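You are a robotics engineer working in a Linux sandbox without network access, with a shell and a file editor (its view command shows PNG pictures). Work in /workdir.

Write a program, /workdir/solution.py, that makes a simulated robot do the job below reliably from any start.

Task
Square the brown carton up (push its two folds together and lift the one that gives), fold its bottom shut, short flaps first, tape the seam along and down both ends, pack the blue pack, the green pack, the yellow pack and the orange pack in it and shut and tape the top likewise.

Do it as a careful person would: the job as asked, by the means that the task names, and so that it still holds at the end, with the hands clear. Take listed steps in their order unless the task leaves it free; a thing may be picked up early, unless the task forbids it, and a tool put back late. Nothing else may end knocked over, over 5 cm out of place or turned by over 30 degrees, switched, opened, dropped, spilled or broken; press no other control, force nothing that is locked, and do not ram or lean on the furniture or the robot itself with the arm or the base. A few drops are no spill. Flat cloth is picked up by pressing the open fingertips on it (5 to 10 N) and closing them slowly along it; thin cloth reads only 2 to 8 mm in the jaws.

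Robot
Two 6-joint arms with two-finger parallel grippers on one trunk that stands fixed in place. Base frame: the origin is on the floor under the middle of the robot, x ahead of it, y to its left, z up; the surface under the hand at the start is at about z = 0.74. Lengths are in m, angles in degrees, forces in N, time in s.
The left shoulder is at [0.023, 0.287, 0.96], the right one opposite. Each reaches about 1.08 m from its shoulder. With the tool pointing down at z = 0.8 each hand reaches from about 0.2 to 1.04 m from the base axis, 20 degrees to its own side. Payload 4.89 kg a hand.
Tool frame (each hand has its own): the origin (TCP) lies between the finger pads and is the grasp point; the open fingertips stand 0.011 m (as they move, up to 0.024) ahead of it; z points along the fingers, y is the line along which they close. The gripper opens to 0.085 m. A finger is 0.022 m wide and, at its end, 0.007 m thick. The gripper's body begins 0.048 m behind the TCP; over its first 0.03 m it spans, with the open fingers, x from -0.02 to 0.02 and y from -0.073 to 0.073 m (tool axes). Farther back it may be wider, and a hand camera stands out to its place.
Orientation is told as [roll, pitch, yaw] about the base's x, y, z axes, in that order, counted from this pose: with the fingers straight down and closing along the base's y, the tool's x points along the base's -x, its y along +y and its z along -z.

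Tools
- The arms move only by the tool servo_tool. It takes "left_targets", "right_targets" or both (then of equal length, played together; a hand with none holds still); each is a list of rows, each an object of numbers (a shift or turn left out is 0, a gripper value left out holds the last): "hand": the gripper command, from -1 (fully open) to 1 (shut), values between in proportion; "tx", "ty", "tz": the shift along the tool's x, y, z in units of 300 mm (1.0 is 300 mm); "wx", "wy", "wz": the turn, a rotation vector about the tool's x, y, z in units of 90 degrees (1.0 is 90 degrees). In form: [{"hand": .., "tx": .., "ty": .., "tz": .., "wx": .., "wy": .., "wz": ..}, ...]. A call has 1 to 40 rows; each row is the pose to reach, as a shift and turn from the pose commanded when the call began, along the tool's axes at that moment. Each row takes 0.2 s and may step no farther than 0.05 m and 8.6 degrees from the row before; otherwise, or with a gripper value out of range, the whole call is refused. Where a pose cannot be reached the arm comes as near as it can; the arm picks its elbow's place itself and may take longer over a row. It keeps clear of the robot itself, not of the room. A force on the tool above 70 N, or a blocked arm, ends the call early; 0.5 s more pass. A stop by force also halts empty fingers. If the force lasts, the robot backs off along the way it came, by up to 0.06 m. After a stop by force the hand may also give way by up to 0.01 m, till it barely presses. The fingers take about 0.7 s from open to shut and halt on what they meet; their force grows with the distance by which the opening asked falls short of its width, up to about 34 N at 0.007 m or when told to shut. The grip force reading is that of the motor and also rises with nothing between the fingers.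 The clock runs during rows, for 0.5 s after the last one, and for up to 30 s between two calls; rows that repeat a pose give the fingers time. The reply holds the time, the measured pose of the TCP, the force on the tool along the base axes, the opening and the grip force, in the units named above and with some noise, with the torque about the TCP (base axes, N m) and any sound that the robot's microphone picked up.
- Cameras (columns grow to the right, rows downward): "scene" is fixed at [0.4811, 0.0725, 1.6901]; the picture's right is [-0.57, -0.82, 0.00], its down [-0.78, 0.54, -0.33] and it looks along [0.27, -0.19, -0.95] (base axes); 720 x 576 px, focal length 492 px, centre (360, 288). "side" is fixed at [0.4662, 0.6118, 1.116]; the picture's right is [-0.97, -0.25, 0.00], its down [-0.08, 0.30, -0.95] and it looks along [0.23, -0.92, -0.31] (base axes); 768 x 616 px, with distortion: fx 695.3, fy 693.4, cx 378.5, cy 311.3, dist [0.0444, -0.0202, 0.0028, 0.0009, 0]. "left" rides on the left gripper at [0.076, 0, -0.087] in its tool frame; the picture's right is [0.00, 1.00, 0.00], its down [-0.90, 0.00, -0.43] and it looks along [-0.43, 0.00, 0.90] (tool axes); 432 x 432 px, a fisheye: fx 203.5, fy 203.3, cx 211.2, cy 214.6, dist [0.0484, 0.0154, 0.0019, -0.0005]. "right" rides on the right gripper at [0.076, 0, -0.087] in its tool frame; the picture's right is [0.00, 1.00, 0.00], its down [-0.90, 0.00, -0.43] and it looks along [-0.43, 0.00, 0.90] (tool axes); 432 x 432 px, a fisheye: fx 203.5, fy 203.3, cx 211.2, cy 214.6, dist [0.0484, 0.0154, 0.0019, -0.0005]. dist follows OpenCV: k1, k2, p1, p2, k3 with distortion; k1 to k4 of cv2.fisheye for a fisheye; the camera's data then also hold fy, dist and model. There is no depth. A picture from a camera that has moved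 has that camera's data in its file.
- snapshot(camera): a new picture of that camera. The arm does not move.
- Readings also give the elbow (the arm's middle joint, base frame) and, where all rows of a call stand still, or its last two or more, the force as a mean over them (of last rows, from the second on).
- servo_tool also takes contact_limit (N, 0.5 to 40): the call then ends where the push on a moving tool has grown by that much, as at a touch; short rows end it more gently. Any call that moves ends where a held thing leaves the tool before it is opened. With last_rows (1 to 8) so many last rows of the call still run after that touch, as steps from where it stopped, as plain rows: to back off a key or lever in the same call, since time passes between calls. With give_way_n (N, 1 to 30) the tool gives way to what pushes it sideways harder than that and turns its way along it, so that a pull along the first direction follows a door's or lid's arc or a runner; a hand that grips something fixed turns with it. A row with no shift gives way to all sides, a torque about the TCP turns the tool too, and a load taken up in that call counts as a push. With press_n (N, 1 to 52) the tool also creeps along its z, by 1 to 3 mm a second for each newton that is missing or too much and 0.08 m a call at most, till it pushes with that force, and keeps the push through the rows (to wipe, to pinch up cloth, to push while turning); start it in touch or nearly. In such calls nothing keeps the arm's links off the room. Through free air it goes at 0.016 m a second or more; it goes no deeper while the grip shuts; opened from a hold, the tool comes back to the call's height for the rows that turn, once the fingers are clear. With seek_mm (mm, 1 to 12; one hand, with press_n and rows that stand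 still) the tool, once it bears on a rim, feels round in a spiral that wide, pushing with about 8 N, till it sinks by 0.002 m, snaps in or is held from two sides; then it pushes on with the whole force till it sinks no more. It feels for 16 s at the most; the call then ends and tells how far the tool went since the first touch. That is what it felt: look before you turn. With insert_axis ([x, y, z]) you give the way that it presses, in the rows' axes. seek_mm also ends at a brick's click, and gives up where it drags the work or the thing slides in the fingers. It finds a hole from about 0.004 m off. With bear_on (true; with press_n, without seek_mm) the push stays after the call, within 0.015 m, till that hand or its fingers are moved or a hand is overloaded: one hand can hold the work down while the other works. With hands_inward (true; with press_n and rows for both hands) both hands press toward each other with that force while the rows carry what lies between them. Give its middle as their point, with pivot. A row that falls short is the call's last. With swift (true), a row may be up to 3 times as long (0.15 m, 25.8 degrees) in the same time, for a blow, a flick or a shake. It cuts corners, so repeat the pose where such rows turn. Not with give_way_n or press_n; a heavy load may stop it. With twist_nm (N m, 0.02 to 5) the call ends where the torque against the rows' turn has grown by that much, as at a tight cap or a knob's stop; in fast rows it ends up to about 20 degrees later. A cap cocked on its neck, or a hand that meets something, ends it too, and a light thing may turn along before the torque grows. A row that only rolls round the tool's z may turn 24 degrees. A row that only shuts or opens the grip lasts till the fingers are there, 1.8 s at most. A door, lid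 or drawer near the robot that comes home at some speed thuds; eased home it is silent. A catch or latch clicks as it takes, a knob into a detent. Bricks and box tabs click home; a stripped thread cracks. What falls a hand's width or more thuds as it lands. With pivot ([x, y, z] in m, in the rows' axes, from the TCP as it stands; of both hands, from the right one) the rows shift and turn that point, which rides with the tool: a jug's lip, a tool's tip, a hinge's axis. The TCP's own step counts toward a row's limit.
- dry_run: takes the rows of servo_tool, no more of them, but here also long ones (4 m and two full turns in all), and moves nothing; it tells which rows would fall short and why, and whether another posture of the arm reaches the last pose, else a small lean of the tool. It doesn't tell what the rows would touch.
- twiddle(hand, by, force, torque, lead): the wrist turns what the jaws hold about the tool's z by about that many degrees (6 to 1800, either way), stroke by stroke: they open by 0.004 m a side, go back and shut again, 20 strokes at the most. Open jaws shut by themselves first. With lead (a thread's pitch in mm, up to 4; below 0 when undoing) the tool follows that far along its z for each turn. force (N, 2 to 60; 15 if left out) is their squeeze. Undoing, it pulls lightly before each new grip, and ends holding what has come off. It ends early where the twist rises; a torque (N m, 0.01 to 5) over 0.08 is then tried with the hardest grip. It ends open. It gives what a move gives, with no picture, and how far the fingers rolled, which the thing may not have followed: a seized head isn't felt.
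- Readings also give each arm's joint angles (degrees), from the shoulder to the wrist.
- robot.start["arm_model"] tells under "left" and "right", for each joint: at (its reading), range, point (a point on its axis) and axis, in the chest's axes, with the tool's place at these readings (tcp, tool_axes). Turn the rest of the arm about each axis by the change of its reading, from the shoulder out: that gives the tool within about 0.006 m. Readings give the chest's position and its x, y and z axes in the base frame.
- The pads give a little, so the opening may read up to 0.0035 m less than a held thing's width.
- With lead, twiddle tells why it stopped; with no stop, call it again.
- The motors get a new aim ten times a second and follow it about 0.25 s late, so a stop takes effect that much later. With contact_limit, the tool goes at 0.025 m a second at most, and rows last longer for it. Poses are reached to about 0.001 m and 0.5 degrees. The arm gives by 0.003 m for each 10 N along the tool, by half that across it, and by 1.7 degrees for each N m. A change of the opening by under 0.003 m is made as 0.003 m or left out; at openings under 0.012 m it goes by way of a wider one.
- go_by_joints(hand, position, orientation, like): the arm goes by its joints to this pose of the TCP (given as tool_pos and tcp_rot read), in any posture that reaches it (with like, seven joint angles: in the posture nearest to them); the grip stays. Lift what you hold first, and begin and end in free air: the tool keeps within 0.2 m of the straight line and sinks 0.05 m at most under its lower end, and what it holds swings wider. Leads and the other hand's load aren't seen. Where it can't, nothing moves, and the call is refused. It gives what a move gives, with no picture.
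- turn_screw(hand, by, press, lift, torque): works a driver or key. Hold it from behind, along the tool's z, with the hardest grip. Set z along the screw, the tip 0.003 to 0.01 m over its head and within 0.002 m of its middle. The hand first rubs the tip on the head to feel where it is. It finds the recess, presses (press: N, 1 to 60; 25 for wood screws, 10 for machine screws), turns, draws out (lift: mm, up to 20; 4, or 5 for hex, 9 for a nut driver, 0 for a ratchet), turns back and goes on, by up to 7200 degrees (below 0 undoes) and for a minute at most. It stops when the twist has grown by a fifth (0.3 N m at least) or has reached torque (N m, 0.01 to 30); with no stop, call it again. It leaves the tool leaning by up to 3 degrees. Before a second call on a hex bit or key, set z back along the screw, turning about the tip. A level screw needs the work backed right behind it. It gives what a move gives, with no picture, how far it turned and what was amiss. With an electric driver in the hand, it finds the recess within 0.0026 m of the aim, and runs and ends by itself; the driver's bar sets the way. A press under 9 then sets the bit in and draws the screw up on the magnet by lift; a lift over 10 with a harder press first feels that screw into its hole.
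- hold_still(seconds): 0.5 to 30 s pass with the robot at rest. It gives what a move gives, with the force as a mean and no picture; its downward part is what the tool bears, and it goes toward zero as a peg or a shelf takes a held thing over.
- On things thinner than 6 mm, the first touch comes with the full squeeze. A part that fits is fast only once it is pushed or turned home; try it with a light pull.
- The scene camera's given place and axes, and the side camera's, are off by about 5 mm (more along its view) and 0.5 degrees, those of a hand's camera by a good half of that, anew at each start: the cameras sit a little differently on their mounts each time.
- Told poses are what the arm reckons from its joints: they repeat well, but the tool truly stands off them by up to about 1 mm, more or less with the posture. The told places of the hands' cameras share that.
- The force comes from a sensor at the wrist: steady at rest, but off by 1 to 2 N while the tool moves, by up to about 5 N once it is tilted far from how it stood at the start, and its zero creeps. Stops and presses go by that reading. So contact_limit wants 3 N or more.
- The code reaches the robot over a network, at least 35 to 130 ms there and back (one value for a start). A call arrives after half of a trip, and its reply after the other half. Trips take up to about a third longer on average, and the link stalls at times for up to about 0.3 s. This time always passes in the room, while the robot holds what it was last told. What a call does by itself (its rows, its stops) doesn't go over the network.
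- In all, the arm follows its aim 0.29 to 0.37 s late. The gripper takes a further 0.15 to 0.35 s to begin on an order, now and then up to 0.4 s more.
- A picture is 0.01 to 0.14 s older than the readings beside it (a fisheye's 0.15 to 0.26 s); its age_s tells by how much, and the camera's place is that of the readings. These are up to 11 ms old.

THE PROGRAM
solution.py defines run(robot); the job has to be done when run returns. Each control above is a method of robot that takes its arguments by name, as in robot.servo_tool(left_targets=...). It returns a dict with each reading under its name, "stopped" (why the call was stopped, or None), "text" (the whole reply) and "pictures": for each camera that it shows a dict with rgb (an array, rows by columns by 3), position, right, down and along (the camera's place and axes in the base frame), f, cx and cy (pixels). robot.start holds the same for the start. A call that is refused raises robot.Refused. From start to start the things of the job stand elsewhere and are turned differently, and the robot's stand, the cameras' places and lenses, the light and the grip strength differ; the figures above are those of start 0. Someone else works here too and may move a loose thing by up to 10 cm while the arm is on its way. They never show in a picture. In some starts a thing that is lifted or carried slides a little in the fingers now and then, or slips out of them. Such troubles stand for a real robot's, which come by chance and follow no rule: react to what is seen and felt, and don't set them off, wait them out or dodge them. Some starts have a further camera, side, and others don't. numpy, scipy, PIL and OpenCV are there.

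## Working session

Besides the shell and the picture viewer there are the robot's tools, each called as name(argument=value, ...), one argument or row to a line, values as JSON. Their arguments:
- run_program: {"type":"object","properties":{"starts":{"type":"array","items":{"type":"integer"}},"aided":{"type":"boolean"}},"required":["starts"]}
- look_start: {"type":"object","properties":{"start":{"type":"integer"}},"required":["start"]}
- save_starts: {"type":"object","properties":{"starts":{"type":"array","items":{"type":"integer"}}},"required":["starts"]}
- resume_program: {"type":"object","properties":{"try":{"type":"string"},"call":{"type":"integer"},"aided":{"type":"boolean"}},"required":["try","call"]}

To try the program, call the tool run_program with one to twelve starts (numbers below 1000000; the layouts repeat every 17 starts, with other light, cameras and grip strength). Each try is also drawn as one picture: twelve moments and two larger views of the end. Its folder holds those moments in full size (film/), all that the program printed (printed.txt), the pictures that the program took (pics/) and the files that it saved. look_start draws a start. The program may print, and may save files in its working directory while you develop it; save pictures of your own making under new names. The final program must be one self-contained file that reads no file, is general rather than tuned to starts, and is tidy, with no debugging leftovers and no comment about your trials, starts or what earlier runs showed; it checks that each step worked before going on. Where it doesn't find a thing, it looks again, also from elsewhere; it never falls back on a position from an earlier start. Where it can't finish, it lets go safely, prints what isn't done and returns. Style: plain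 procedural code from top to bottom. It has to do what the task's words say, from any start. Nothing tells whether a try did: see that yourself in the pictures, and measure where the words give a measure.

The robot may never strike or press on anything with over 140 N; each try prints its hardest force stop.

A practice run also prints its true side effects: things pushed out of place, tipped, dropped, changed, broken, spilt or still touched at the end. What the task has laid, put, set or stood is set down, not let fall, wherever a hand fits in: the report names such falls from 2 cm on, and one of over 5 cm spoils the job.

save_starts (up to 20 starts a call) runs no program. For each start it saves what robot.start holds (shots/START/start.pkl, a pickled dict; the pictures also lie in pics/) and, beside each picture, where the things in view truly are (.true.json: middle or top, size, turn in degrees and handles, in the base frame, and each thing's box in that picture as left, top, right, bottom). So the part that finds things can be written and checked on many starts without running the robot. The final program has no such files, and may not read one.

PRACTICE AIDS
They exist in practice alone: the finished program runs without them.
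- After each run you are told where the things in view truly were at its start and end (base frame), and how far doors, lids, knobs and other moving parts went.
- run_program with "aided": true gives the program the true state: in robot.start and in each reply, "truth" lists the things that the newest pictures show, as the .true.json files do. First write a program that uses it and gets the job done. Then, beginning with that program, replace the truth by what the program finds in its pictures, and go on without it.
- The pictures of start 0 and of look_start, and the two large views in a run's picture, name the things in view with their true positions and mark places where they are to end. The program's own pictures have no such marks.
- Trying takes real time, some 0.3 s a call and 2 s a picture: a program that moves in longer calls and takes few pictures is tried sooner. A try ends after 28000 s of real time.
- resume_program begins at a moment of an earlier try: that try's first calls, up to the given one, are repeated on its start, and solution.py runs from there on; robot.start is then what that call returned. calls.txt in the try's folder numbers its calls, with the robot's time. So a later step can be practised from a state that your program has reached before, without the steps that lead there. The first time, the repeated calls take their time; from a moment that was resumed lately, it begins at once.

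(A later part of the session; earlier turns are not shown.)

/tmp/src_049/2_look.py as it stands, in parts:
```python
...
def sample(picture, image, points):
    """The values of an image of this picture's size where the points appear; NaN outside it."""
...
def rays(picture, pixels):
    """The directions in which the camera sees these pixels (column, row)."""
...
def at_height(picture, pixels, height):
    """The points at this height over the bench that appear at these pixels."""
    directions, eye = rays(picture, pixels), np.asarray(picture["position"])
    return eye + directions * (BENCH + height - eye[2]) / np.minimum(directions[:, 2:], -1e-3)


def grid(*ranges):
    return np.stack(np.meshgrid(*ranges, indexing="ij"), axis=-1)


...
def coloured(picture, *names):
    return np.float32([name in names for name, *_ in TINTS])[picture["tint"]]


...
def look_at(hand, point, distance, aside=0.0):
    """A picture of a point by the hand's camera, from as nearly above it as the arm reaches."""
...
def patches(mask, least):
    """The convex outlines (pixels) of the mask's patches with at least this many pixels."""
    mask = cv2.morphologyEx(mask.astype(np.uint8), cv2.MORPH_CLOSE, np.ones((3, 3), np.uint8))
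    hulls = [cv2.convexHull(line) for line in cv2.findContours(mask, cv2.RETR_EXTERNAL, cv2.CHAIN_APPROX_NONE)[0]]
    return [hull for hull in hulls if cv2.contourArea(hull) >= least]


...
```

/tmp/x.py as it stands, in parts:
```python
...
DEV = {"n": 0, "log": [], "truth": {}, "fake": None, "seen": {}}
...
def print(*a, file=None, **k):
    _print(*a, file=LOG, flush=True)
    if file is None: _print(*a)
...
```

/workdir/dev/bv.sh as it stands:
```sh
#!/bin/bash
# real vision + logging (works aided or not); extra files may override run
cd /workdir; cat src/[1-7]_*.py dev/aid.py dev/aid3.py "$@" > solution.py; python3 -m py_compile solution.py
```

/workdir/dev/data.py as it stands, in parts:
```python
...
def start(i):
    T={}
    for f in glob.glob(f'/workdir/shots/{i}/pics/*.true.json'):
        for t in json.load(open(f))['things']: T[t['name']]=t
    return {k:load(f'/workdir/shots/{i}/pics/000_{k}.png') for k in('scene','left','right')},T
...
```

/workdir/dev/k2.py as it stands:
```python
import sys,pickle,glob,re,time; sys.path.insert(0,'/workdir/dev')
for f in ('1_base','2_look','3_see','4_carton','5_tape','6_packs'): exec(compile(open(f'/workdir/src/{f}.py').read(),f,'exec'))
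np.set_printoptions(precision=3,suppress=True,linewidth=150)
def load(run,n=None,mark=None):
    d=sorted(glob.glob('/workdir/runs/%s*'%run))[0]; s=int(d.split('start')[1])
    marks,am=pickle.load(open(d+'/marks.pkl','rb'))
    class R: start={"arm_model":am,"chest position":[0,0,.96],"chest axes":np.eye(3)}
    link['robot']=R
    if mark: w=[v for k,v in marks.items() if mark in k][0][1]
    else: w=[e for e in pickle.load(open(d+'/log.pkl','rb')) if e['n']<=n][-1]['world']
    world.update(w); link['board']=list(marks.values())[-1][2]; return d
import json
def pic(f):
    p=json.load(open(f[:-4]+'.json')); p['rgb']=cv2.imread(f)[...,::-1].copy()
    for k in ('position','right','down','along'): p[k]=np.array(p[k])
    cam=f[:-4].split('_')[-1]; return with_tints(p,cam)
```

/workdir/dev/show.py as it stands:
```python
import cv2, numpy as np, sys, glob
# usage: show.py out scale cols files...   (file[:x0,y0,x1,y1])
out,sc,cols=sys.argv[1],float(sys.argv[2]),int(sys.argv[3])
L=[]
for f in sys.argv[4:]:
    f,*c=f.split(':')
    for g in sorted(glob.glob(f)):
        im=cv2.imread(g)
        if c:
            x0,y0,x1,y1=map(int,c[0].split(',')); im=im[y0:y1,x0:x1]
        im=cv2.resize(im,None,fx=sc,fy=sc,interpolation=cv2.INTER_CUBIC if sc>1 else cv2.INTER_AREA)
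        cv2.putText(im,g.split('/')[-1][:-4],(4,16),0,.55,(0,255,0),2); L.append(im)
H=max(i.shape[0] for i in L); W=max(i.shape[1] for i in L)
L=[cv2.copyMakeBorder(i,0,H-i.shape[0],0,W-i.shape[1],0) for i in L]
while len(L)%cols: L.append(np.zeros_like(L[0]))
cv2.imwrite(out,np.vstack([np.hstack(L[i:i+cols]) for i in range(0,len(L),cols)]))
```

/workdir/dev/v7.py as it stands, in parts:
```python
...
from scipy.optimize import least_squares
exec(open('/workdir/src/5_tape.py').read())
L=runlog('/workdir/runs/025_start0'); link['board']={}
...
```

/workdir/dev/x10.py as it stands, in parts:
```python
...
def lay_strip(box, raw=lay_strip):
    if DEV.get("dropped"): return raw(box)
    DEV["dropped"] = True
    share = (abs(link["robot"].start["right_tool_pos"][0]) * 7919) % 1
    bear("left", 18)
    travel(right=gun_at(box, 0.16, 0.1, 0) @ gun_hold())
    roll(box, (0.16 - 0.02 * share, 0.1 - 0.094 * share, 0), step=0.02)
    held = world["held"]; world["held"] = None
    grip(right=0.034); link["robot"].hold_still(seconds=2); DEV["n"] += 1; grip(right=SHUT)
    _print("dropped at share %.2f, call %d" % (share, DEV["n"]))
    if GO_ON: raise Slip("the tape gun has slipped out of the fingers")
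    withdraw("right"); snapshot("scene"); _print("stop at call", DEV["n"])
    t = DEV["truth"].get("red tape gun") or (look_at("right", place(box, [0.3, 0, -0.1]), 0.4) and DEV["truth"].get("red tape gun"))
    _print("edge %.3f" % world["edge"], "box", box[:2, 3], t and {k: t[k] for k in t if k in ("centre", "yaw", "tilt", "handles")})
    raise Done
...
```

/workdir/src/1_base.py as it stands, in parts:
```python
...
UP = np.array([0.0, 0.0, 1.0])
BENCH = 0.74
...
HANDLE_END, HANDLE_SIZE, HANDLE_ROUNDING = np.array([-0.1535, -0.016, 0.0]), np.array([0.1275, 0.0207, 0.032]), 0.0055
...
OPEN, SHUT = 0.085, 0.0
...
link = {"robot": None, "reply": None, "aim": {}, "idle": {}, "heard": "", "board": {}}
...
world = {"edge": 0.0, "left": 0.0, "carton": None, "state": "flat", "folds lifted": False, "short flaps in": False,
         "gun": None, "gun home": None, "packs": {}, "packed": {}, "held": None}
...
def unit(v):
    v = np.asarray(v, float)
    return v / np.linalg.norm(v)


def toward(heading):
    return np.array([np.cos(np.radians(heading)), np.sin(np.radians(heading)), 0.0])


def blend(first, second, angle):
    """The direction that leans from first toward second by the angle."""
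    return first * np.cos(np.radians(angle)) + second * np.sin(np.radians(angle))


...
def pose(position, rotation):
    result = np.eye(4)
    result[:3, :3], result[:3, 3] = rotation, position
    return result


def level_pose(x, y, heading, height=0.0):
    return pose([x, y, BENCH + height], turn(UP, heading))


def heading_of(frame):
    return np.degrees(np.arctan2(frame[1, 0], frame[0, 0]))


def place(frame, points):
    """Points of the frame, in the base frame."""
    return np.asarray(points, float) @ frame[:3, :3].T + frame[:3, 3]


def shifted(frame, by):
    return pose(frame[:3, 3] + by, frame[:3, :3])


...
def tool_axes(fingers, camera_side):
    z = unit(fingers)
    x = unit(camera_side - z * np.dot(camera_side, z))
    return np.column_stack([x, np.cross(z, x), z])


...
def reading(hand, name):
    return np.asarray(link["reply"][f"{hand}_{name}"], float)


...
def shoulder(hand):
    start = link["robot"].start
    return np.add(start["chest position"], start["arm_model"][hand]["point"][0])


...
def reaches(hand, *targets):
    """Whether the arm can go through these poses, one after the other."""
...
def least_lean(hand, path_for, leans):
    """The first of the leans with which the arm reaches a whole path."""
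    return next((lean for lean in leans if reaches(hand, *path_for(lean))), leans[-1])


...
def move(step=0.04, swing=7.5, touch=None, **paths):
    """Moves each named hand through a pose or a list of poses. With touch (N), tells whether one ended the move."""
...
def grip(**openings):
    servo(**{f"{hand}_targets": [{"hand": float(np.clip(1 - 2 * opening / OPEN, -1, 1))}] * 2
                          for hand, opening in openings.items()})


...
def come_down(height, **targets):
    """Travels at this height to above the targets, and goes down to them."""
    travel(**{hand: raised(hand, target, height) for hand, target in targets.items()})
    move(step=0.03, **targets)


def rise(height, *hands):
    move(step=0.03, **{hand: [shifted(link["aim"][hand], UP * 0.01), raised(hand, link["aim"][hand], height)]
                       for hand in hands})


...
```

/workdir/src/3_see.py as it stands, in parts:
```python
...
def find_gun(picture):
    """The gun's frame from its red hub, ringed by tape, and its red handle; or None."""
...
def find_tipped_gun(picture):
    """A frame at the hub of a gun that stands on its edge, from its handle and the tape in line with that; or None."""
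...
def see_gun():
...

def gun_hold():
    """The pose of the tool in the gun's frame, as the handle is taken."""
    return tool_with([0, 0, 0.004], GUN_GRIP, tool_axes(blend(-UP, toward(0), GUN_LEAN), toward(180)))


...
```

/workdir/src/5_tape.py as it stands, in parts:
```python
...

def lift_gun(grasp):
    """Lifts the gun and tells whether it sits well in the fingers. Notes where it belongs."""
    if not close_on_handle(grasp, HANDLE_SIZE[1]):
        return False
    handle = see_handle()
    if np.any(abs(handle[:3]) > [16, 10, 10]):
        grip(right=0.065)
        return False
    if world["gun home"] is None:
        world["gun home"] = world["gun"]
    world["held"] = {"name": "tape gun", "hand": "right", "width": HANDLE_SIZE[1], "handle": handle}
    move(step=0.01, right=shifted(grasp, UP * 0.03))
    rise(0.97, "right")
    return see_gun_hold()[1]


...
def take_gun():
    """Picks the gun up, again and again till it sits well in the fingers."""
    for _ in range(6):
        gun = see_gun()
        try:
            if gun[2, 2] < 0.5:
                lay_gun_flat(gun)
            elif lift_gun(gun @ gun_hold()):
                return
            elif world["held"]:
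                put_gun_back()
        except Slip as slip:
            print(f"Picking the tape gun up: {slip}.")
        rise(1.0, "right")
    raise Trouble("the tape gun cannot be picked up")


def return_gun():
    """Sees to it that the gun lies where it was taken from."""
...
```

View /tmp/a.png

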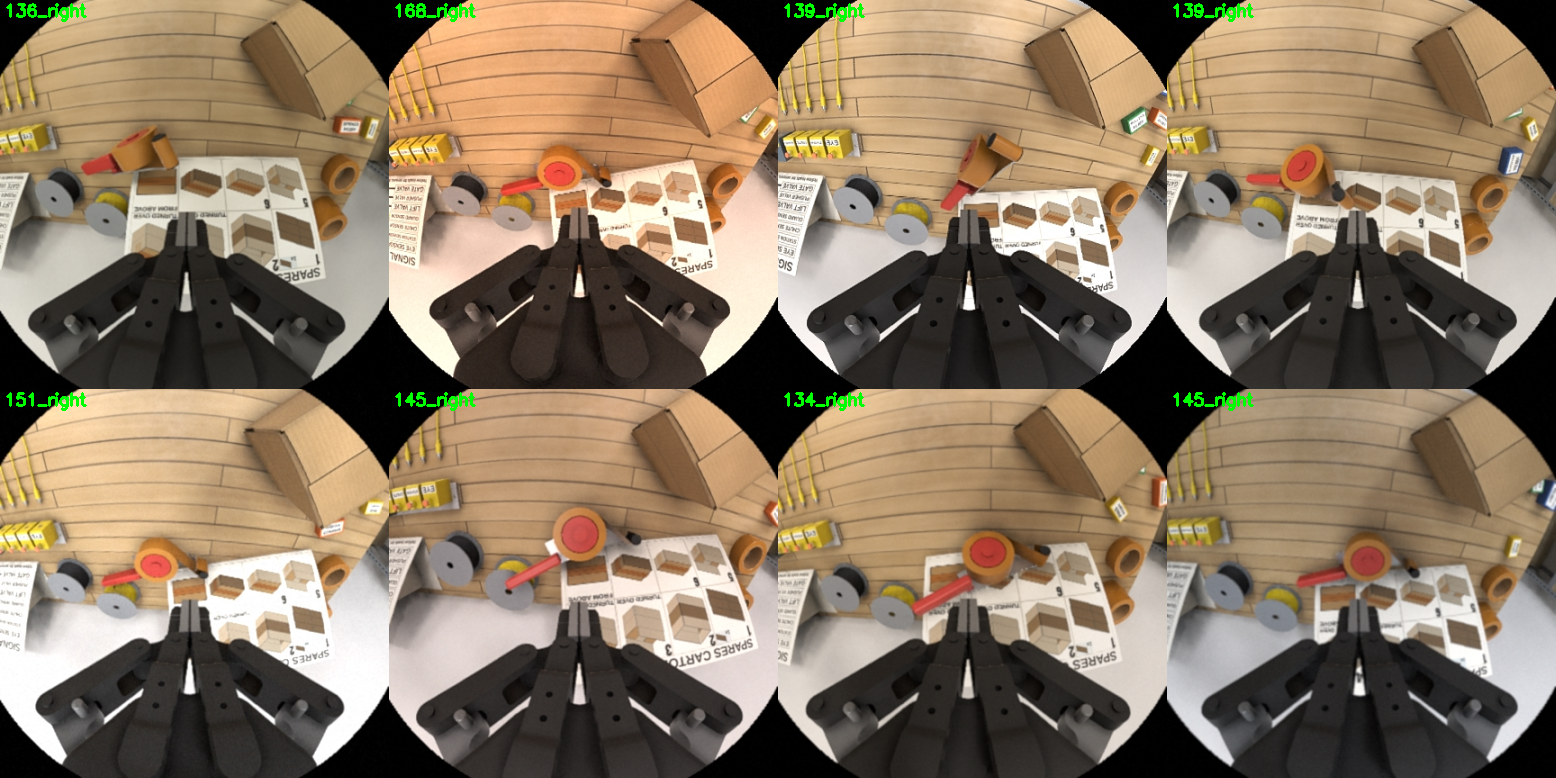

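```bash
cd /workdir && cat > dev/k4.py <<'EOF'
from k2 import *
for s in (0,1,3,5,7,9,12,14):
    d=load('072_start%d'%s if s!=1 else '072_start1',n=999)
    d='/workdir/runs/072_start%d'%s
    marks,am=pickle.load(open(d+'/marks.pkl','rb')); link['robot'].start['arm_model']=am; link['board']=list(marks.values())[-1][2]
    world.update(pickle.load(open(d+'/log.pkl','rb'))[-1]['world'])
    p=pic(sorted(glob.glob(d+'/pics/*_right.png'))[-1])
    print(s,'edge %.3f'%world['edge'],'home',world['gun home'][:2,3],'%.0f'%heading_of(world['gun home']),'cam',p['position'],'flat',find_gun(p) is not None,'tipped',find_tipped_gun(p) is not None)
    for h in patches(coloured(p,'red'),60):
        mid,sides,ang=cv2.minAreaRect(at_height(p,h,0.04)[:,:2].astype(np.float32))
        if max(sides)<2*min(sides): continue
        ax=toward(ang+90*(sides[1]>sides[0])); pt=np.array([*mid,BENCH+.035]); out=unit((pt-shoulder('right'))*[1,1,0])
        ok=[]
        for lean in (0,10,20,30,40,50):
            f=blend(-UP,out,lean)
            for sg in (1,-1):
                t=pose(pt,tool_axes(f,sg*ax))
                if reaches('right',shifted(t,-f*.08),t): ok.append((lean,sg))
        print('    ',pt,np.round(sides,3),ax[:2],ok[:4])
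EOF
cd dev && python3 k4.py
```

```text
0 edge 0.552 home [ 0.766 -0.579] 5 cam [ 0.805 -0.399  1.149] flat False tipped False
1 edge 0.654 home [ 0.864 -0.534] 2 cam [ 0.805 -0.382  1.125] flat True tipped False
     [ 1.135 -0.528  0.775] [0.038 0.125] [-0.311  0.951] []
3 edge 0.600 home [ 0.836 -0.417] 32 cam [ 0.804 -0.336  1.15 ] flat False tipped True
     [ 1.082 -0.334  0.775] [0.049 0.099] [-0.884  0.468] [(30, 1), (30, -1), (40, 1), (40, -1)]
5 edge 0.602 home [ 0.908 -0.549] -2 cam [ 0.815 -0.336  1.149] flat True tipped False
     [ 1.059 -0.544  0.775] [0.107 0.036] [0.058 0.998] [(30, 1), (30, -1), (40, 1), (40, -1)]
7 edge 0.704 home [ 0.928 -0.536] 5 cam [ 0.854 -0.37   1.125] flat True tipped False
     [ 1.202 -0.547  0.775] [0.039 0.125] [-0.33   0.944] []
9 edge 0.504 home [ 0.704 -0.506] 27 cam [ 0.814 -0.366  1.15 ] flat False tipped False
     [ 1.062 -0.472  0.775] [0.03  0.174] [-0.544  0.839] [(30, 1), (30, -1), (40, 1), (40, -1)]
12 edge 0.550 home [ 0.768 -0.636] -6 cam [ 0.803 -0.445  1.15 ] flat False tipped False
     [ 1.108 -0.531  0.775] [0.044 0.201] [-0.51  0.86] [(50, 1), (50, -1)]
14 edge 0.604 home [ 0.82  -0.513] 10 cam [ 0.817 -0.333  1.15 ] flat True tipped False
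     [ 1.074 -0.393  0.775] [0.035 0.13 ] [-0.382  0.924] [(30, 1), (30, -1), (40, 1), (40, -1)]
```

```bash
cd /workdir && cp -r src dev/src_071 && python3 - <<'EOF'
import re
p='src/3_see.py'; s=open(p).read()
s=s.replace('''def gun_hold():
''','''def see_fallen_handle():
    """The middle of the gun's handle and the direction to the roll, from what is red in two views; or None."""
    middle = np.array([world["edge"] + 0.35, world["gun home"][1, 3] + 0.05, BENCH])
    points = middle + grid(*[np.arange(*span, 0.004) for span in ((-0.35, 0.2), (-0.25, 0.4), (0.01, 0.16))])
    pictures = [look_at("right", middle + [0, aside, 0], 0.35) for aside in (0.14, -0.14)]
    parts, count = ndimage.label(np.all([sample(one, coloured(one, "red"), points) > 0.5 for one in pictures], axis=0))
    for part in [points[parts == part + 1] for part in range(count)]:
        variances, axes = np.linalg.eigh(np.cov(part.T) if len(part) > 200 else np.eye(3))
        if 0.08 < np.sqrt(12 * variances[2]) < 0.15 and variances[2] > 3 * variances[1]:
            line = part.mean(axis=0) + np.outer(np.linspace(-0.16, 0.16, 40), axes[:, 2])
            taped = sum(sample(one, coloured(one, "tape", "orange"), line) > 0.5 for one in pictures)
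            return part.mean(axis=0), axes[:, 2] * (1 if taped[20:].sum() > taped[:20].sum() else -1)
    return None


def gun_hold():
''')
open(p,'w').write(s)
p='src/5_tape.py'; s=open(p).read()
s=s.replace('''def lift_gun(grasp):
''','''def fetch_gun():
    """Drags the gun back by its handle, if it has fallen far from its place."""
    goal = world["gun home"] @ pose(HANDLE_END + [0.055, 0, 0.003], tool_axes(-UP, toward(180)))
    middle, along = see_fallen_handle() or (goal[:3, 3], None)
    if np.linalg.norm(middle - goal[:3, 3]) < 0.12:
        return
    outward = unit((middle - shoulder("right")) * [1, 1, 0])

    def path(lean):
        grasp = pose(middle, tool_axes(blend(-UP, outward, lean), -along))
        return [shifted(grasp, -grasp[:3, 2] * 0.1), grasp, shifted(grasp, UP * 0.005 - outward * 0.1), goal]

    hover, grasp, *way = path(least_lean("right", path, (0, 15, 25, 35, 45, 55)))
    grip(right=0.06)
    come_down(1.0, right=hover)
    move(step=0.005, touch=5, right=grasp)
    grip(right=SHUT)
    if reading("right", "finger_gap") > 0.012:
        move(step=0.01, swing=3, right=way)
        world["gun"] = world["gun home"]
    grip(right=0.06)
    move(step=0.01, right=shifted(link["aim"]["right"], -link["aim"]["right"][:3, 2] * 0.08))
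    rise(1.0, "right")


def lift_gun(grasp):
''')
s=s.replace('''    for _ in range(6):
        gun = see_gun()
''','''    for _ in range(6):
        if world["gun home"] is not None:
            fetch_gun()
        gun = see_gun()
''')
open(p,'w').write(s)
EOF
cat > dev/x11.py <<'EOF'
# DEV: from a fallen gun: fetch it, pick it up, put it back
def see_fallen_handle(raw=see_fallen_handle):
    r = raw(); t = DEV["truth"].get("red tape gun"); _print("handle", r, t and (t["centre"], t["yaw"], t["tilt"], t.get("handles"))); return r
def experiment():
    world["held"] = None
    try:
        take_gun(); _print("TAKEN"); return_gun(); _print("RETURNED")
    except Trouble as e: _print("FAILED", e)
EOF
sed -i 's/d=sorted(glob.glob(.\/workdir\/runs\/%s\*.%sys.argv\[1\]))\[0\]/d=sorted(glob.glob("\/workdir\/runs\/%s*"%sys.argv[1]),key=len)[0]/' dev/res2.py; head -3 dev/res2.py
bash dev/bv.sh dev/x11.py && python3 dev/res2.py 072_start14 999 && tail -3 runs/072_start14/calls.txt
```

```text
"""res2.py RUN n : appends a shim that restores the world logged at snapshot n and calls experiment()"""
import sys,glob,pickle,base64
d=sorted(glob.glob("/workdir/runs/%s*"%sys.argv[1]),key=len)[0]; marks,am=pickle.load(open(d+'/marks.pkl','rb')); n=int(sys.argv[2])
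115 244.3 s snapshot
116 249.5 s servo_tool
117 249.6 s snapshot
```

resume_program(
  try="072_start14",
  call=115,
  aided=true,
)

```text
start 14: the program ran to its end; ended at 299 s after 24 calls; force stops 0; side effects: pk carton back bottom is still touched; pk carton front bottom is still touched; picture: runs/073_start14/film.png
truly, at the start (base frame, m): brown carton middle [0.733, -0.145, 0.742], turned -71.0 degrees; blue pack middle [0.748, 0.202, 0.757], turned -4.0 degrees; brown carton inside top [0.693, -0.158, 0.818], turned -71.0 degrees; green pack middle [0.728, 0.121, 0.755], turned -163.0 degrees; yellow pack middle [0.925, 0.141, 0.753], turned 13.0 degrees; orange pack middle [0.645, 0.196, 0.754], turned -100.0 degrees; brown carton back bottom flap middle [0.7, -0.315, 0.751], turned to 0.0 degrees (shut 90.0, open 0.0); brown carton right bottom flap middle [0.714, -0.342, 0.744], turned to -0.0 degrees (shut 90.0, open 0.0); brown carton front bottom flap middle [0.652, -0.173, 0.742], turned to 0.0 degrees (shut 90.0, open 0.0); brown carton left bottom flap middle [0.646, -0.143, 0.748], turned to 0.0 degrees (shut 90.0, open 0.0); brown carton back wall middle [0.782, -0.287, 0.751], turned to 178.0 degrees (shut 90.0, open 0.0); brown carton right wall middle [0.792, -0.315, 0.744], turned to 2.0 degrees (shut 90.0, open 0.0); brown carton left wall middle [0.724, -0.116, 0.748], turned to 2.0 degrees (shut 90.0, open 0.0); brown carton back top flap middle [0.863, -0.259, 0.751], turned to 0.0 degrees (shut 90.0, open 0.0); brown carton right top flap middle [0.87, -0.288, 0.744], turned to -0.0 degrees (shut 90.0, open 0.0); red tape gun middle [0.82, -0.512, 0.769], turned 9.0 degrees
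truly, at the end (base frame, m): brown carton middle [0.658, -0.159, 0.864], turned -44.0 degrees; blue pack middle [0.748, 0.202, 0.757], turned -4.0 degrees; brown carton inside top [0.711, -0.104, 0.906], turned -44.0 degrees; green pack middle [0.728, 0.121, 0.755], turned -163.0 degrees; yellow pack middle [0.925, 0.141, 0.753], turned 13.0 degrees; orange pack middle [0.645, 0.196, 0.754], turned -100.0 degrees; brown carton left bottom flap middle [0.663, -0.059, 0.908], turned to 89.6 degrees (shut 90.0, open 0.0); brown carton left wall middle [0.637, -0.031, 0.864], turned to 87.8 degrees (shut 90.0, open 0.0); brown carton front bottom flap middle [0.684, -0.131, 0.914], turned to 87.7 degrees (shut 90.0, open 0.0); brown carton back bottom flap middle [0.742, -0.08, 0.914], turned to 87.1 degrees (shut 90.0, open 0.0); brown carton back wall middle [0.769, -0.053, 0.864], turned to 92.2 degrees (shut 90.0, open 0.0); brown carton left top flap middle [0.637, -0.031, 0.781], turned to 0.0 degrees (shut 90.0, open 0.0); brown carton right bottom flap middle [0.764, -0.153, 0.908], turned to 89.6 degrees (shut 90.0, open 0.0); brown carton front top flap middle [0.659, -0.158, 0.778], turned to 2.5 degrees (shut 90.0, open 0.0); brown carton back top flap middle [0.769, -0.053, 0.778], turned to 0.0 degrees (shut 90.0, open 0.0); brown carton right wall middle [0.79, -0.18, 0.864], turned to 87.8 degrees (shut 90.0, open 0.0)
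truly, parts that move: brown carton back bottom flap turns from 90 (shut) to 0 (open) degrees: 0 at the start, 0 to 90.5 on the way, 87.1 at the end; brown carton right bottom flap turns from 90 (shut) to 0 (open) degrees: -0 at the start, -0 to 93.9 on the way, 89.6 at the end; brown carton front bottom flap turns from 90 (shut) to 0 (open) degrees: 0 at the start, 0 to 90.3 on the way, 87.7 at the end; brown carton left bottom flap turns from 90 (shut) to 0 (open) degrees: 0 at the start, 0 to 93.5 on the way, 89.6 at the end; brown carton back wall turns from 90 (shut) to 0 (open) degrees: 178 at the start, 45 to 178 on the way, 92.2 at the end; brown carton right wall turns from 90 (shut) to 0 (open) degrees: 2 at the start, 2 to 135.1 on the way, 87.8 at the end; brown carton left wall turns from 90 (shut) to 0 (open) degrees: 2 at the start, 2 to 135.1 on the way, 87.8 at the end; brown carton back top flap turns from 90 (shut) to 0 (open) degrees: 0 at the start, -0.6 to 0.7 on the way, 0 at the end
handle (array([ 1.0104, -0.2817,  0.7876]), array([-0.4974, -0.5375,  0.681 ])) None
FAILED a pose is out of reach
```

```bash
cd /workdir && cut -c1-210 runs/073_start14/moves.txt | head -40; python3 dev/show.py /tmp/a.png 0.9 4 $(ls runs/073_start14/pics/*_right.png | tail -8)
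```

```text
1000 t245  | l [0.6455, -0.0382, 0.936] F[0.5, -0.3, 17.8] g0.0513 r [0.8408, -0.2401, 1.1234] F[-1.6, -1.1, 0.4] g0.0000 
1001 t250 travel:328 look_at:449 see_fallen_handle:672 | l [0.6454, -0.0383, 0.936] F[0.3, -0.6, 17.8] g0.0513 r [0.9479, -0.3235, 1.0049] F[-1.1, -0.3, -1.1] g0.0000 
1003 t253 travel:328 look_at:449 see_fallen_handle:672 | l [0.6457, -0.038, 0.936] F[0.2, -0.7, 17.9] g0.0513 r [0.9501, -0.6011, 1.0064] F[-0.8, 0.4, -0.8] g0.0000 
1005 t257 grip:305 fetch_gun:1175 take_gun:1219 | l [0.6456, -0.0381, 0.9361] F[0.2, 0.1, 17.6] g0.0513 r [0.9488, -0.6023, 1.0066] F[-1.1, -0.1, -0.9] g0.0608 
1006 t260 travel:328 come_down:335 fetch_gun:1176 | l [0.6456, -0.0381, 0.936] F[0.4, -1.0, 17.3] g0.0513 r [0.942, -0.2921, 1.001] F[-1.4, -1.0, -0.7] g0.0608 
1007 t262 come_down:336 fetch_gun:1176 take_gun:1219 | l [0.6456, -0.0382, 0.936] F[0.1, -0.2, 17.8] g0.0513 r [0.9421, -0.2917, 0.8594] F[-2.1, -1.5, -0.8] g0.0608 
1008 t265 fetch_gun:1177 take_gun:1219 experiment:1680 | l [0.6454, -0.0381, 0.9386] F[1.1, 1.4, 6.0] g0.0497 r [0.9801, -0.2865, 0.8213] F[-0.8, -0.7, -0.6] g0.0608 stopped in row 13 (right hand): the force on
1009 t271 grip:305 fetch_gun:1178 take_gun:1219 | l [0.645, -0.0382, 0.9394] F[1.5, 0.8, 6.8] g0.0497 r [0.9775, -0.2861, 0.8239] F[-10.3, -1.1, 3.1] g0.0000 
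1010 t273 grip:305 fetch_gun:1182 take_gun:1219 | l [0.6451, -0.0382, 0.9394] F[1.0, 0.9, 7.2] g0.0497 r [0.9775, -0.2857, 0.8239] F[-1.4, -0.8, -0.1] g0.0608 
1011 t275 fetch_gun:1183 take_gun:1219 experiment:1680 | l [0.6451, -0.0382, 0.9394] F[1.2, 0.8, 6.9] g0.0497 r [0.9233, -0.2945, 0.8776] F[-1.3, -1.7, -0.7] g0.0608 
1012 t277 rise:340 fetch_gun:1184 take_gun:1219 | l [0.6451, -0.0382, 0.9394] F[1.2, 0.4, 7.2] g0.0497 r [0.9234, -0.2941, 0.9998] F[-2.4, -1.1, -0.7] g0.0608 
1013 t280 travel:328 look_at:449 search:458 | l [0.6451, -0.0382, 0.9394] F[0.7, 1.1, 7.4] g0.0497 r [0.8657, -0.5197, 0.9829] F[-0.7, -0.3, -1.4] g0.0608 
   >> 1014 gun None 
1015 t282 travel:328 look_at:449 search:458 | l [0.6451, -0.0382, 0.9394] F[1.1, -0.1, 7.1] g0.0491 r [0.8662, -0.3919, 1.0328] F[-1.0, -1.0, -0.1] g0.0608 
   >> 1016 gun None 
1017 t286 travel:328 park:348 search:457 | l [0.6451, -0.0382, 0.9394] F[1.0, 0.5, 7.0] g0.0497 r [0.4, -0.4989, 1.0986] F[-0.6, -0.6, -0.5] g0.0608 
   >> 1018 gun (array([ 1.0537, -0.297 ]), 107) 
1019 t292 travel:328 look_at:449 search:460 | l [0.6452, -0.0382, 0.9394] F[0.8, 0.0, 7.4] g0.0491 r [0.9886, -0.3084, 0.9764] F[-1.8, -1.4, -0.4] g0.0608 
   >> 1020 gun (array([ 1.0544, -0.3062]), 108) -3.6 0.8 h1.5
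1021 t293 grip:305 close_on_handle:1138 lift_gun:1189 | l [0.6452, -0.0383, 0.9394] F[1.2, 0.7, 7.0] g0.0491 r [0.9884, -0.3083, 0.9765] F[-1.7, -1.2, 0.2] g0.0656 
1022 t298 travel:328 come_down:335 close_on_handle:1139 | l [0.6452, -0.0383, 0.9394] F[0.9, 0.6, 6.9] g0.0497 r [0.8497, -0.3764, 0.9992] F[0.2, -3.3, 0.1] g0.0656 
1023 t299 come_down:336 close_on_handle:1139 lift_gun:1189 | l [0.6452, -0.0383, 0.9393] F[1.4, -0.4, 7.1] g0.0491 r [0.8817, -0.3742, 0.9756] F[-0.9, -2.3, 1.3] g0.0656  right hand out of reach, approached as 
```

View /tmp/a.png

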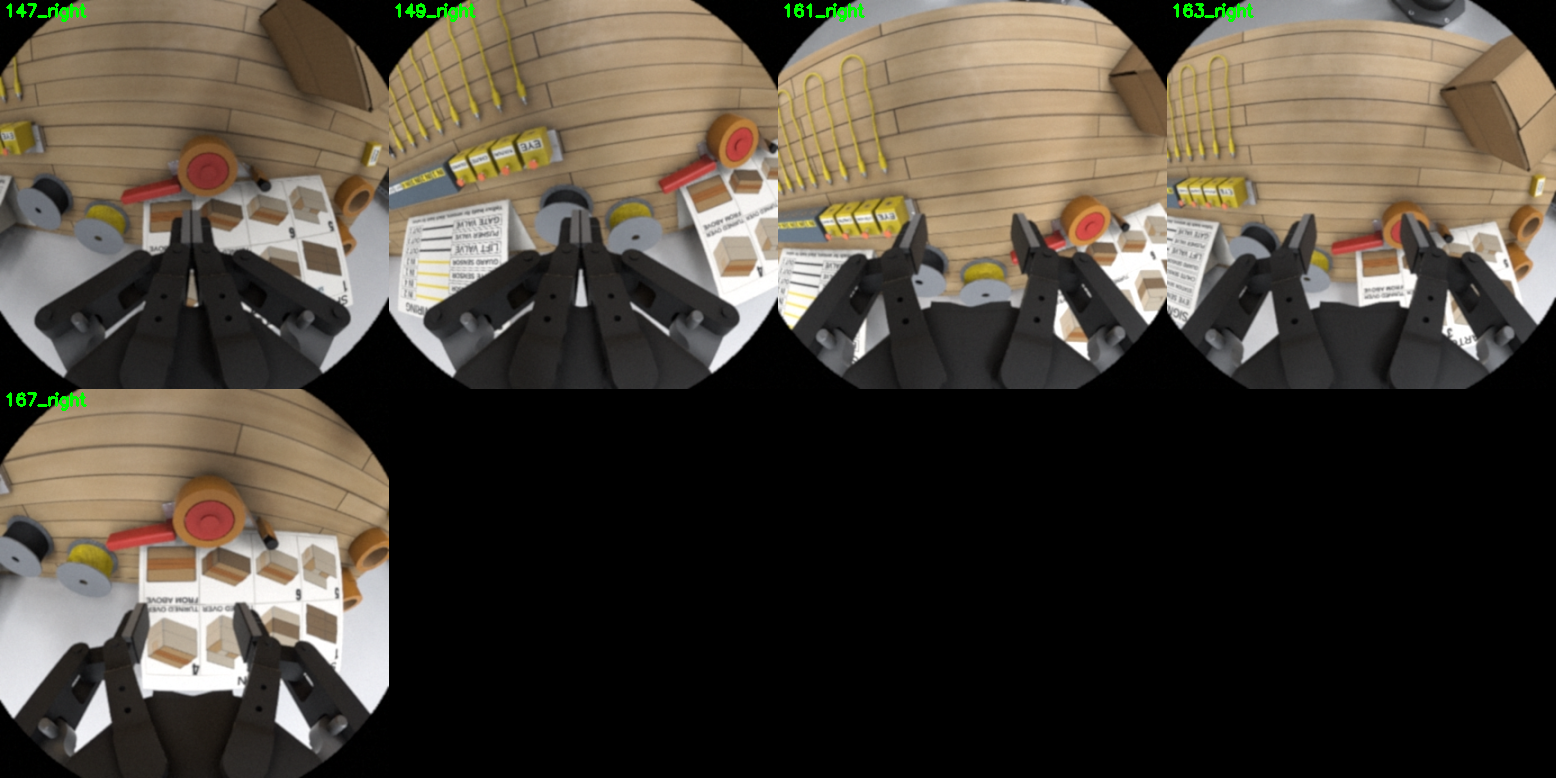

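```bash
cd /workdir && python3 - <<'EOF'
p='src/3_see.py'; s=open(p).read()
a=s.index('def see_fallen_handle'); b=s.index('def gun_hold()')
s=s[:a]+'''def handle_sights(picture):
    """The directions in which the free end and the root of the gun's handle are seen; or None."""
    boxes = [cv2.minAreaRect(hull) for hull in patches(coloured(picture, "red"), 150)]
    for middle, sides, angle in sorted(boxes, key=lambda box: min(box[1]) - max(box[1])):
        half = toward(angle + 90 * (sides[1] > sides[0]))[:2] * (max(sides) - min(sides) / 2) / 2
        line = picture["position"] + rays(picture, middle + np.outer(np.linspace(-2.5, 2.5, 40), half))
        taped = (sample(picture, coloured(picture, "tape", "orange"), line) > 0.5) @ np.repeat([-1, 1], 20)
        if max(sides) > 1.6 * min(sides) and taped:
            return rays(picture, middle + np.outer([-1, 1], half * np.sign(taped)))
    return None


def see_fallen_handle():
    """The middle of the gun's handle, however it lies, and the direction from there to the roll; or None."""
    point, views = np.array([world["edge"] + 0.35, world["gun home"][1, 3] + 0.05, BENCH]), []
    for aside in (0.06, -0.14, 0.2, -0.04):
        picture = look_at("right", point + [0, aside, 0], 0.35)
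        eye, sights = np.asarray(picture["position"]), handle_sights(picture)
        if sights is None:
            continue
        for other_eye, other_sights in views:
            fits = [np.linalg.lstsq(np.column_stack([sight, -other]), other_eye - eye, rcond=None)
                    for sight, other in zip(sights, other_sights)]
            end, root = (eye + sight * fit[0][0] for sight, fit in zip(sights, fits))
            if max(fit[1].sum() for fit in fits) < 0.015 ** 2 and 0.06 < np.linalg.norm(root - end) < 0.14:
                return (end + root) / 2, unit(root - end)
        views.append((eye, sights))
    return None


'''+s[b:]
open(p,'w').write(s)
EOF
cat > dev/k5.py <<'EOF'
from k2 import *
import sys
d=load('072_start14',n=999); fs=iter(sys.argv[1:])
def look_at(*a): return pic(next(fs))
print(see_fallen_handle())
EOF
cd dev; R=../runs/073_start14/pics; python3 k5.py $R/147_right.png $R/149_right.png; python3 k5.py $R/167_right.png $R/149_right.png;  python3 k5.py $R/167_right.png $R/147_right.png $R/163_right.png
```

```text
Traceback (most recent call last):
  File "/workdir/dev/k5.py", line 5, in <module>
    print(see_fallen_handle())
          ~~~~~~~~~~~~~~~~~^^
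  File "3_see", line 153, in see_fallen_handle
  File "2_look", line 72, in look_at
KeyError: 'right'
Traceback (most recent call last):
  File "/workdir/dev/k5.py", line 5, in <module>
    print(see_fallen_handle())
          ~~~~~~~~~~~~~~~~~^^
  File "3_see", line 153, in see_fallen_handle
  File "2_look", line 72, in look_at
KeyError: 'right'
Traceback (most recent call last):
  File "/workdir/dev/k5.py", line 5, in <module>
    print(see_fallen_handle())
          ~~~~~~~~~~~~~~~~~^^
  File "3_see", line 153, in see_fallen_handle
  File "2_look", line 72, in look_at
KeyError: 'right'
```

```bash
cd /workdir/dev; cat > k5.py <<'EOF'
from k2 import *
import sys,k2
d=load('072_start14',n=999); fs=iter(sys.argv[1:])
k2.look_at=lambda *a: pic(next(fs))
print(see_fallen_handle())
EOF
R=../runs/073_start14/pics; python3 k5.py $R/147_right.png $R/149_right.png; python3 k5.py $R/167_right.png $R/149_right.png;  python3 k5.py $R/167_right.png $R/147_right.png $R/163_right.png; python3 -c "
from k2 import *
G=level_pose(1.058,-0.307,106.5,.029); print(place(G,[HANDLE_END,HANDLE_END+[.06,0,0]]))"
```

```text
(array([ 1.069, -0.392,  0.772]), array([-0.379,  0.925,  0.011]))
(array([ 1.022, -0.382,  0.854]), array([-0.588,  0.659,  0.469]))
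[[ 1.117 -0.45   0.769]
 [ 1.1   -0.392  0.769]]Traceback (most recent call last):
  File "/workdir/dev/k5.py", line 5, in <module>
    print(see_fallen_handle())
          ~~~~~~~~~~~~~~~~~^^
  File "3_see", line 153, in see_fallen_handle
  File "/workdir/dev/k5.py", line 4, in <lambda>
    k2.look_at=lambda *a: pic(next(fs))
                              ~~~~^^^^
StopIteration
```

```bash
cd /workdir && bash dev/bv.sh dev/x11.py && python3 dev/res2.py 072_start14 999; cat > dev/last.sh <<'EOF'
#!/bin/bash
# last.sh [from]: compact right-hand log of the newest run + its last 8 right pictures
R=$(ls -d /workdir/runs/* | sort | tail -1); sed -e 's/| l \[[^r]*r \[/| [/' $R/moves.txt | cut -c1-190 | head -${1:-30}
python3 /workdir/dev/show.py /tmp/a.png 0.8 4 $(ls $R/pics/*_right.png | tail -8)
EOF
```

```text
(no output)
```

resume_program(
  try="072_start14",
  call=115,
  aided=true,
)

```text
start 14: the program ran to its end; ended at 319 s after 34 calls; force stops 0; side effects: pk carton back bottom is still touched; pk carton front bottom is still touched; picture: runs/074_start14/film.png
truly, at the start (base frame, m): brown carton middle [0.733, -0.145, 0.742], turned -71.0 degrees; blue pack middle [0.748, 0.202, 0.757], turned -4.0 degrees; brown carton inside top [0.693, -0.158, 0.818], turned -71.0 degrees; green pack middle [0.728, 0.121, 0.755], turned -163.0 degrees; yellow pack middle [0.925, 0.141, 0.753], turned 13.0 degrees; orange pack middle [0.645, 0.196, 0.754], turned -100.0 degrees; brown carton back bottom flap middle [0.7, -0.315, 0.751], turned to 0.0 degrees (shut 90.0, open 0.0); brown carton right bottom flap middle [0.714, -0.342, 0.744], turned to -0.0 degrees (shut 90.0, open 0.0); brown carton front bottom flap middle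 [0.652, -0.173, 0.742], turned to 0.0 degrees (shut 90.0, open 0.0); brown carton left bottom flap middle [0.646, -0.143, 0.748], turned to 0.0 degrees (shut 90.0, open 0.0); brown carton back wall middle [0.782, -0.287, 0.751], turned to 178.0 degrees (shut 90.0, open 0.0); brown carton right wall middle [0.792, -0.315, 0.744], turned to 2.0 degrees (shut 90.0, open 0.0); brown carton left wall middle [0.724, -0.116, 0.748], turned to 2.0 degrees (shut 90.0, open 0.0); brown carton back top flap middle [0.863, -0.259, 0.751], turned to 0.0 degrees (shut 90.0, open 0.0); brown carton right top flap middle [0.87, -0.288, 0.744], turned to -0.0 degrees (shut 90.0, open 0.0); red tape gun middle [0.82, -0.512, 0.769], turned 9.0 degrees
truly, at the end (base frame, m): brown carton middle [0.658, -0.159, 0.864], turned -44.0 degrees; blue pack middle [0.748, 0.202, 0.757], turned -4.0 degrees; brown carton inside top [0.712, -0.104, 0.906], turned -44.0 degrees; green pack middle [0.728, 0.121, 0.755], turned -163.0 degrees; yellow pack middle [0.925, 0.141, 0.753], turned 13.0 degrees; orange pack middle [0.645, 0.196, 0.754], turned -100.0 degrees; brown carton left bottom flap middle [0.664, -0.058, 0.908], turned to 89.6 degrees (shut 90.0, open 0.0); brown carton left wall middle [0.637, -0.031, 0.864], turned to 87.8 degrees (shut 90.0, open 0.0); brown carton front bottom flap middle [0.685, -0.131, 0.914], turned to 87.7 degrees (shut 90.0, open 0.0); brown carton back bottom flap middle [0.743, -0.08, 0.914], turned to 87.2 degrees (shut 90.0, open 0.0); brown carton back wall middle [0.769, -0.052, 0.864], turned to 92.2 degrees (shut 90.0, open 0.0); brown carton left top flap middle [0.637, -0.031, 0.781], turned to 0.0 degrees (shut 90.0, open 0.0); brown carton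 right bottom flap middle [0.764, -0.152, 0.908], turned to 89.6 degrees (shut 90.0, open 0.0); brown carton front top flap middle [0.659, -0.157, 0.778], turned to 2.3 degrees (shut 90.0, open 0.0); brown carton back top flap middle [0.769, -0.053, 0.778], turned to 0.3 degrees (shut 90.0, open 0.0); red tape gun middle [0.82, -0.511, 0.769], turned 10.0 degrees
truly, parts that move: brown carton back bottom flap turns from 90 (shut) to 0 (open) degrees: 0 at the start, 0 to 90.3 on the way, 87.2 at the end; brown carton right bottom flap turns from 90 (shut) to 0 (open) degrees: -0 at the start, -0 to 90 on the way, 89.6 at the end; brown carton front bottom flap turns from 90 (shut) to 0 (open) degrees: 0 at the start, 0 to 90.3 on the way, 87.7 at the end; brown carton left bottom flap turns from 90 (shut) to 0 (open) degrees: 0 at the start, 0 to 90 on the way, 89.6 at the end; brown carton back wall turns from 90 (shut) to 0 (open) degrees: 178 at the start, 92.1 to 178 on the way, 92.2 at the end; brown carton right wall turns from 90 (shut) to 0 (open) degrees: 2 at the start, 2 to 87.9 on the way, 87.8 at the end; brown carton left wall turns from 90 (shut) to 0 (open) degrees: 2 at the start, 2 to 87.9 on the way, 87.8 at the end; brown carton back top flap turns from 90 (shut) to 0 (open) degrees: 0 at the start, 0 to 0.7 on the way, 0.3 at the end
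handle (array([ 1.0693, -0.393 ,  0.7722]), array([-0.3876,  0.9213,  0.0293])) None
TAKEN
RETURNED
```

```bash
cd /workdir && bash dev/last.sh 22
```

```text
1000 t245  | [0.8408, -0.2401, 1.1234] F[-1.6, -1.1, 0.4] g0.0000 
1001 t250 travel:328 look_at:449 see_fallen_handle:684 | [0.9481, -0.4035, 1.0048] F[-0.9, 0.1, -0.9] g0.0000 
1003 t253 travel:328 look_at:449 see_fallen_handle:684 | [0.9489, -0.6006, 1.0066] F[-1.1, -0.5, -0.7] g0.0000 
1005 t256 grip:305 fetch_gun:1190 take_gun:1234 | [0.9487, -0.6013, 1.0062] F[-0.9, -0.2, -0.5] g0.0608 
1006 t260 travel:328 come_down:335 fetch_gun:1191 | [1.0269, -0.3945, 0.9998] F[-1.5, -0.6, -0.9] g0.0608 
1007 t262 come_down:336 fetch_gun:1191 take_gun:1234 | [1.0265, -0.395, 0.8631] F[-1.3, -0.1, -0.8] g0.0608 
1008 t267 fetch_gun:1192 take_gun:1234 experiment:1695 | [1.069, -0.3939, 0.7745] F[-3.1, -0.5, 2.9] g0.0613 
1009 t269 grip:305 fetch_gun:1193 take_gun:1234 | [1.068, -0.3939, 0.7756] F[-3.7, -0.9, 5.4] g0.0324 
1010 t278 fetch_gun:1195 take_gun:1234 experiment:1695 | [0.7668, -0.52, 0.7731] F[0.0, 0.6, -1.7] g0.0219 
1011 t279 fetch_gun:1195 take_gun:1234 experiment:1695 | [0.7247, -0.5459, 0.7724] F[-0.3, -0.4, -1.5] g0.0219 
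1012 t281 grip:305 fetch_gun:1197 take_gun:1234 | [0.7246, -0.5455, 0.7718] F[-0.3, -0.7, -0.2] g0.0605 
1013 t284 fetch_gun:1198 take_gun:1234 experiment:1695 | [0.7246, -0.5459, 0.852] F[-1.3, -1.1, -1.5] g0.0605 
1014 t286 rise:340 fetch_gun:1199 take_gun:1234 | [0.7243, -0.5457, 1.0005] F[-1.6, -0.6, -0.7] g0.0605 
1015 t288 travel:328 look_at:449 search:458 | [0.8659, -0.5201, 0.982] F[-1.3, -0.6, 0.0] g0.0605 
   >> 1016 gun (array([ 0.8108, -0.5144]), 11) 
1017 t291 grip:305 close_on_handle:1153 lift_gun:1204 | [0.8664, -0.5189, 0.9825] F[-1.2, -0.8, -1.0] g0.0651 
1018 t294 travel:328 come_down:335 close_on_handle:1154 | [0.7496, -0.5428, 0.9994] F[-1.9, -0.9, -1.1] g0.0651 
1019 t296 come_down:336 close_on_handle:1154 lift_gun:1204 | [0.7508, -0.543, 0.8313] F[-0.9, -0.8, 0.2] g0.0651 
1020 t299 close_on_handle:1155 lift_gun:1204 take_gun:1239 | [0.7509, -0.5433, 0.7711] F[-1.8, -0.1, 0.1] g0.0651 
1021 t301 grip:305 close_on_handle:1157 lift_gun:1204 | [0.7506, -0.5428, 0.771] F[-2.1, -1.6, -0.3] g0.0219 
   >> 1022 handle [-0.8  1.6  0.6  1.1] (array([-0.1,  0.9,  0.8]), 0) roller [ 478. -127.  -95.]
1023 t303 lift_gun:1213 take_gun:1239 experiment:1695 | [0.7503, -0.543, 0.8012] F[-1.8, -1.2, -4.8] g0.0219 
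```

```bash
cd /workdir && bash dev/bv.sh dev/x11.py && python3 dev/res2.py 072_start0 999
```

```text
(no output)
```

resume_program(
  try="072_start0",
  call=108,
  aided=true,
)

```text
start 0: the program ran to its end; ended at 354 s after 61 calls; force stops 0; side effects: pk carton back bottom is still touched; pk carton front bottom is still touched; picture: runs/075_start0/film.png
truly, at the start (base frame, m): brown carton middle [0.782, -0.224, 0.742], turned -101.0 degrees; blue pack middle [0.623, 0.027, 0.757], turned -38.0 degrees; brown carton inside top [0.741, -0.217, 0.818], turned -101.0 degrees; green pack middle [0.771, -0.018, 0.755], turned 150.0 degrees; yellow pack middle [0.85, 0.106, 0.753], turned -177.0 degrees; orange pack middle [0.859, 0.014, 0.754], turned 99.0 degrees; brown carton back bottom flap middle [0.67, -0.356, 0.751], turned to 0.0 degrees (shut 90.0, open 0.0); brown carton right bottom flap middle [0.668, -0.386, 0.744], turned to -0.0 degrees (shut 90.0, open 0.0); brown carton back wall middle [0.755, -0.372, 0.751], turned to 178.0 degrees (shut 90.0, open 0.0); brown carton front bottom flap middle [0.698, -0.208, 0.742], turned to 0.0 degrees (shut 90.0, open 0.0); brown carton left bottom flap middle [0.707, -0.179, 0.748], turned to 0.0 degrees (shut 90.0, open 0.0); brown carton left wall middle [0.788, -0.195, 0.748], turned to 2.0 degrees (shut 90.0, open 0.0); brown carton back top flap middle [0.839, -0.388, 0.751], turned to 0.0 degrees (shut 90.0, open 0.0); red tape gun middle [0.768, -0.574, 0.769], turned 5.0 degrees; brown carton front top flap middle [0.867, -0.24, 0.742], turned to 0.0 degrees (shut 90.0, open 0.0); brown carton left top flap middle [0.869, -0.21, 0.748], turned to 0.0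 degrees (shut 90.0, open 0.0)
truly, at the end (base frame, m): brown carton middle [0.651, -0.228, 0.864], turned -45.0 degrees; blue pack middle [0.623, 0.027, 0.757], turned -38.0 degrees; brown carton inside top [0.705, -0.173, 0.906], turned -45.0 degrees; green pack middle [0.771, -0.018, 0.755], turned 150.0 degrees; yellow pack middle [0.85, 0.106, 0.753], turned -177.0 degrees; orange pack middle [0.859, 0.014, 0.754], turned 99.0 degrees; brown carton left bottom flap middle [0.657, -0.128, 0.908], turned to 89.6 degrees (shut 90.0, open 0.0); brown carton left wall middle [0.631, -0.1, 0.864], turned to 87.4 degrees (shut 90.0, open 0.0); brown carton front bottom flap middle [0.678, -0.201, 0.914], turned to 87.1 degrees (shut 90.0, open 0.0); brown carton back bottom flap middle [0.737, -0.15, 0.914], turned to 86.8 degrees (shut 90.0, open 0.0); brown carton back wall middle [0.764, -0.123, 0.864], turned to 92.6 degrees (shut 90.0, open 0.0); brown carton left top flap middle [0.631, -0.1, 0.781], turned to 0.0 degrees (shut 90.0, open 0.0); brown carton right bottom flap middle [0.757, -0.223, 0.908], turned to 89.6 degrees (shut 90.0, open 0.0); brown carton front top flap middle [0.652, -0.227, 0.778], turned to 2.2 degrees (shut 90.0, open 0.0); brown carton back top flap middle [0.763, -0.123, 0.778], turned to 0.5 degrees (shut 90.0, open 0.0); red tape gun middle [0.768, -0.577, 0.769], turned 5.0 degrees
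truly, parts that move: brown carton back bottom flap turns from 90 (shut) to 0 (open) degrees: 0 at the start, 0 to 90.4 on the way, 86.8 at the end; brown carton right bottom flap turns from 90 (shut) to 0 (open) degrees: -0 at the start, -0 to 93.3 on the way, 89.6 at the end; brown carton back wall turns from 90 (shut) to 0 (open) degrees: 178 at the start, 45 to 178 on the way, 92.6 at the end; brown carton front bottom flap turns from 90 (shut) to 0 (open) degrees: 0 at the start, 0 to 90.3 on the way, 87.1 at the end; brown carton left bottom flap turns from 90 (shut) to 0 (open) degrees: 0 at the start, 0 to 93.9 on the way, 89.6 at the end; brown carton left wall turns from 90 (shut) to 0 (open) degrees: 2 at the start, 2 to 135 on the way, 87.4 at the end; brown carton back top flap turns from 90 (shut) to 0 (open) degrees: 0 at the start, -0.9 to 0.7 on the way, 0.5 at the end; brown carton front top flap turns from 90 (shut) to 0 (open) degrees: 0 at the start, -0.1 to 6 on the way, 2.2 at the end
handle (array([ 0.9918, -0.6166,  0.7692]), array([-0.1275,  0.9566,  0.262 ])) None
handle (array([ 0.6913, -0.6226,  0.7498]), array([ 0.8879, -0.2309,  0.398 ])) None
TAKEN
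RETURNED
```

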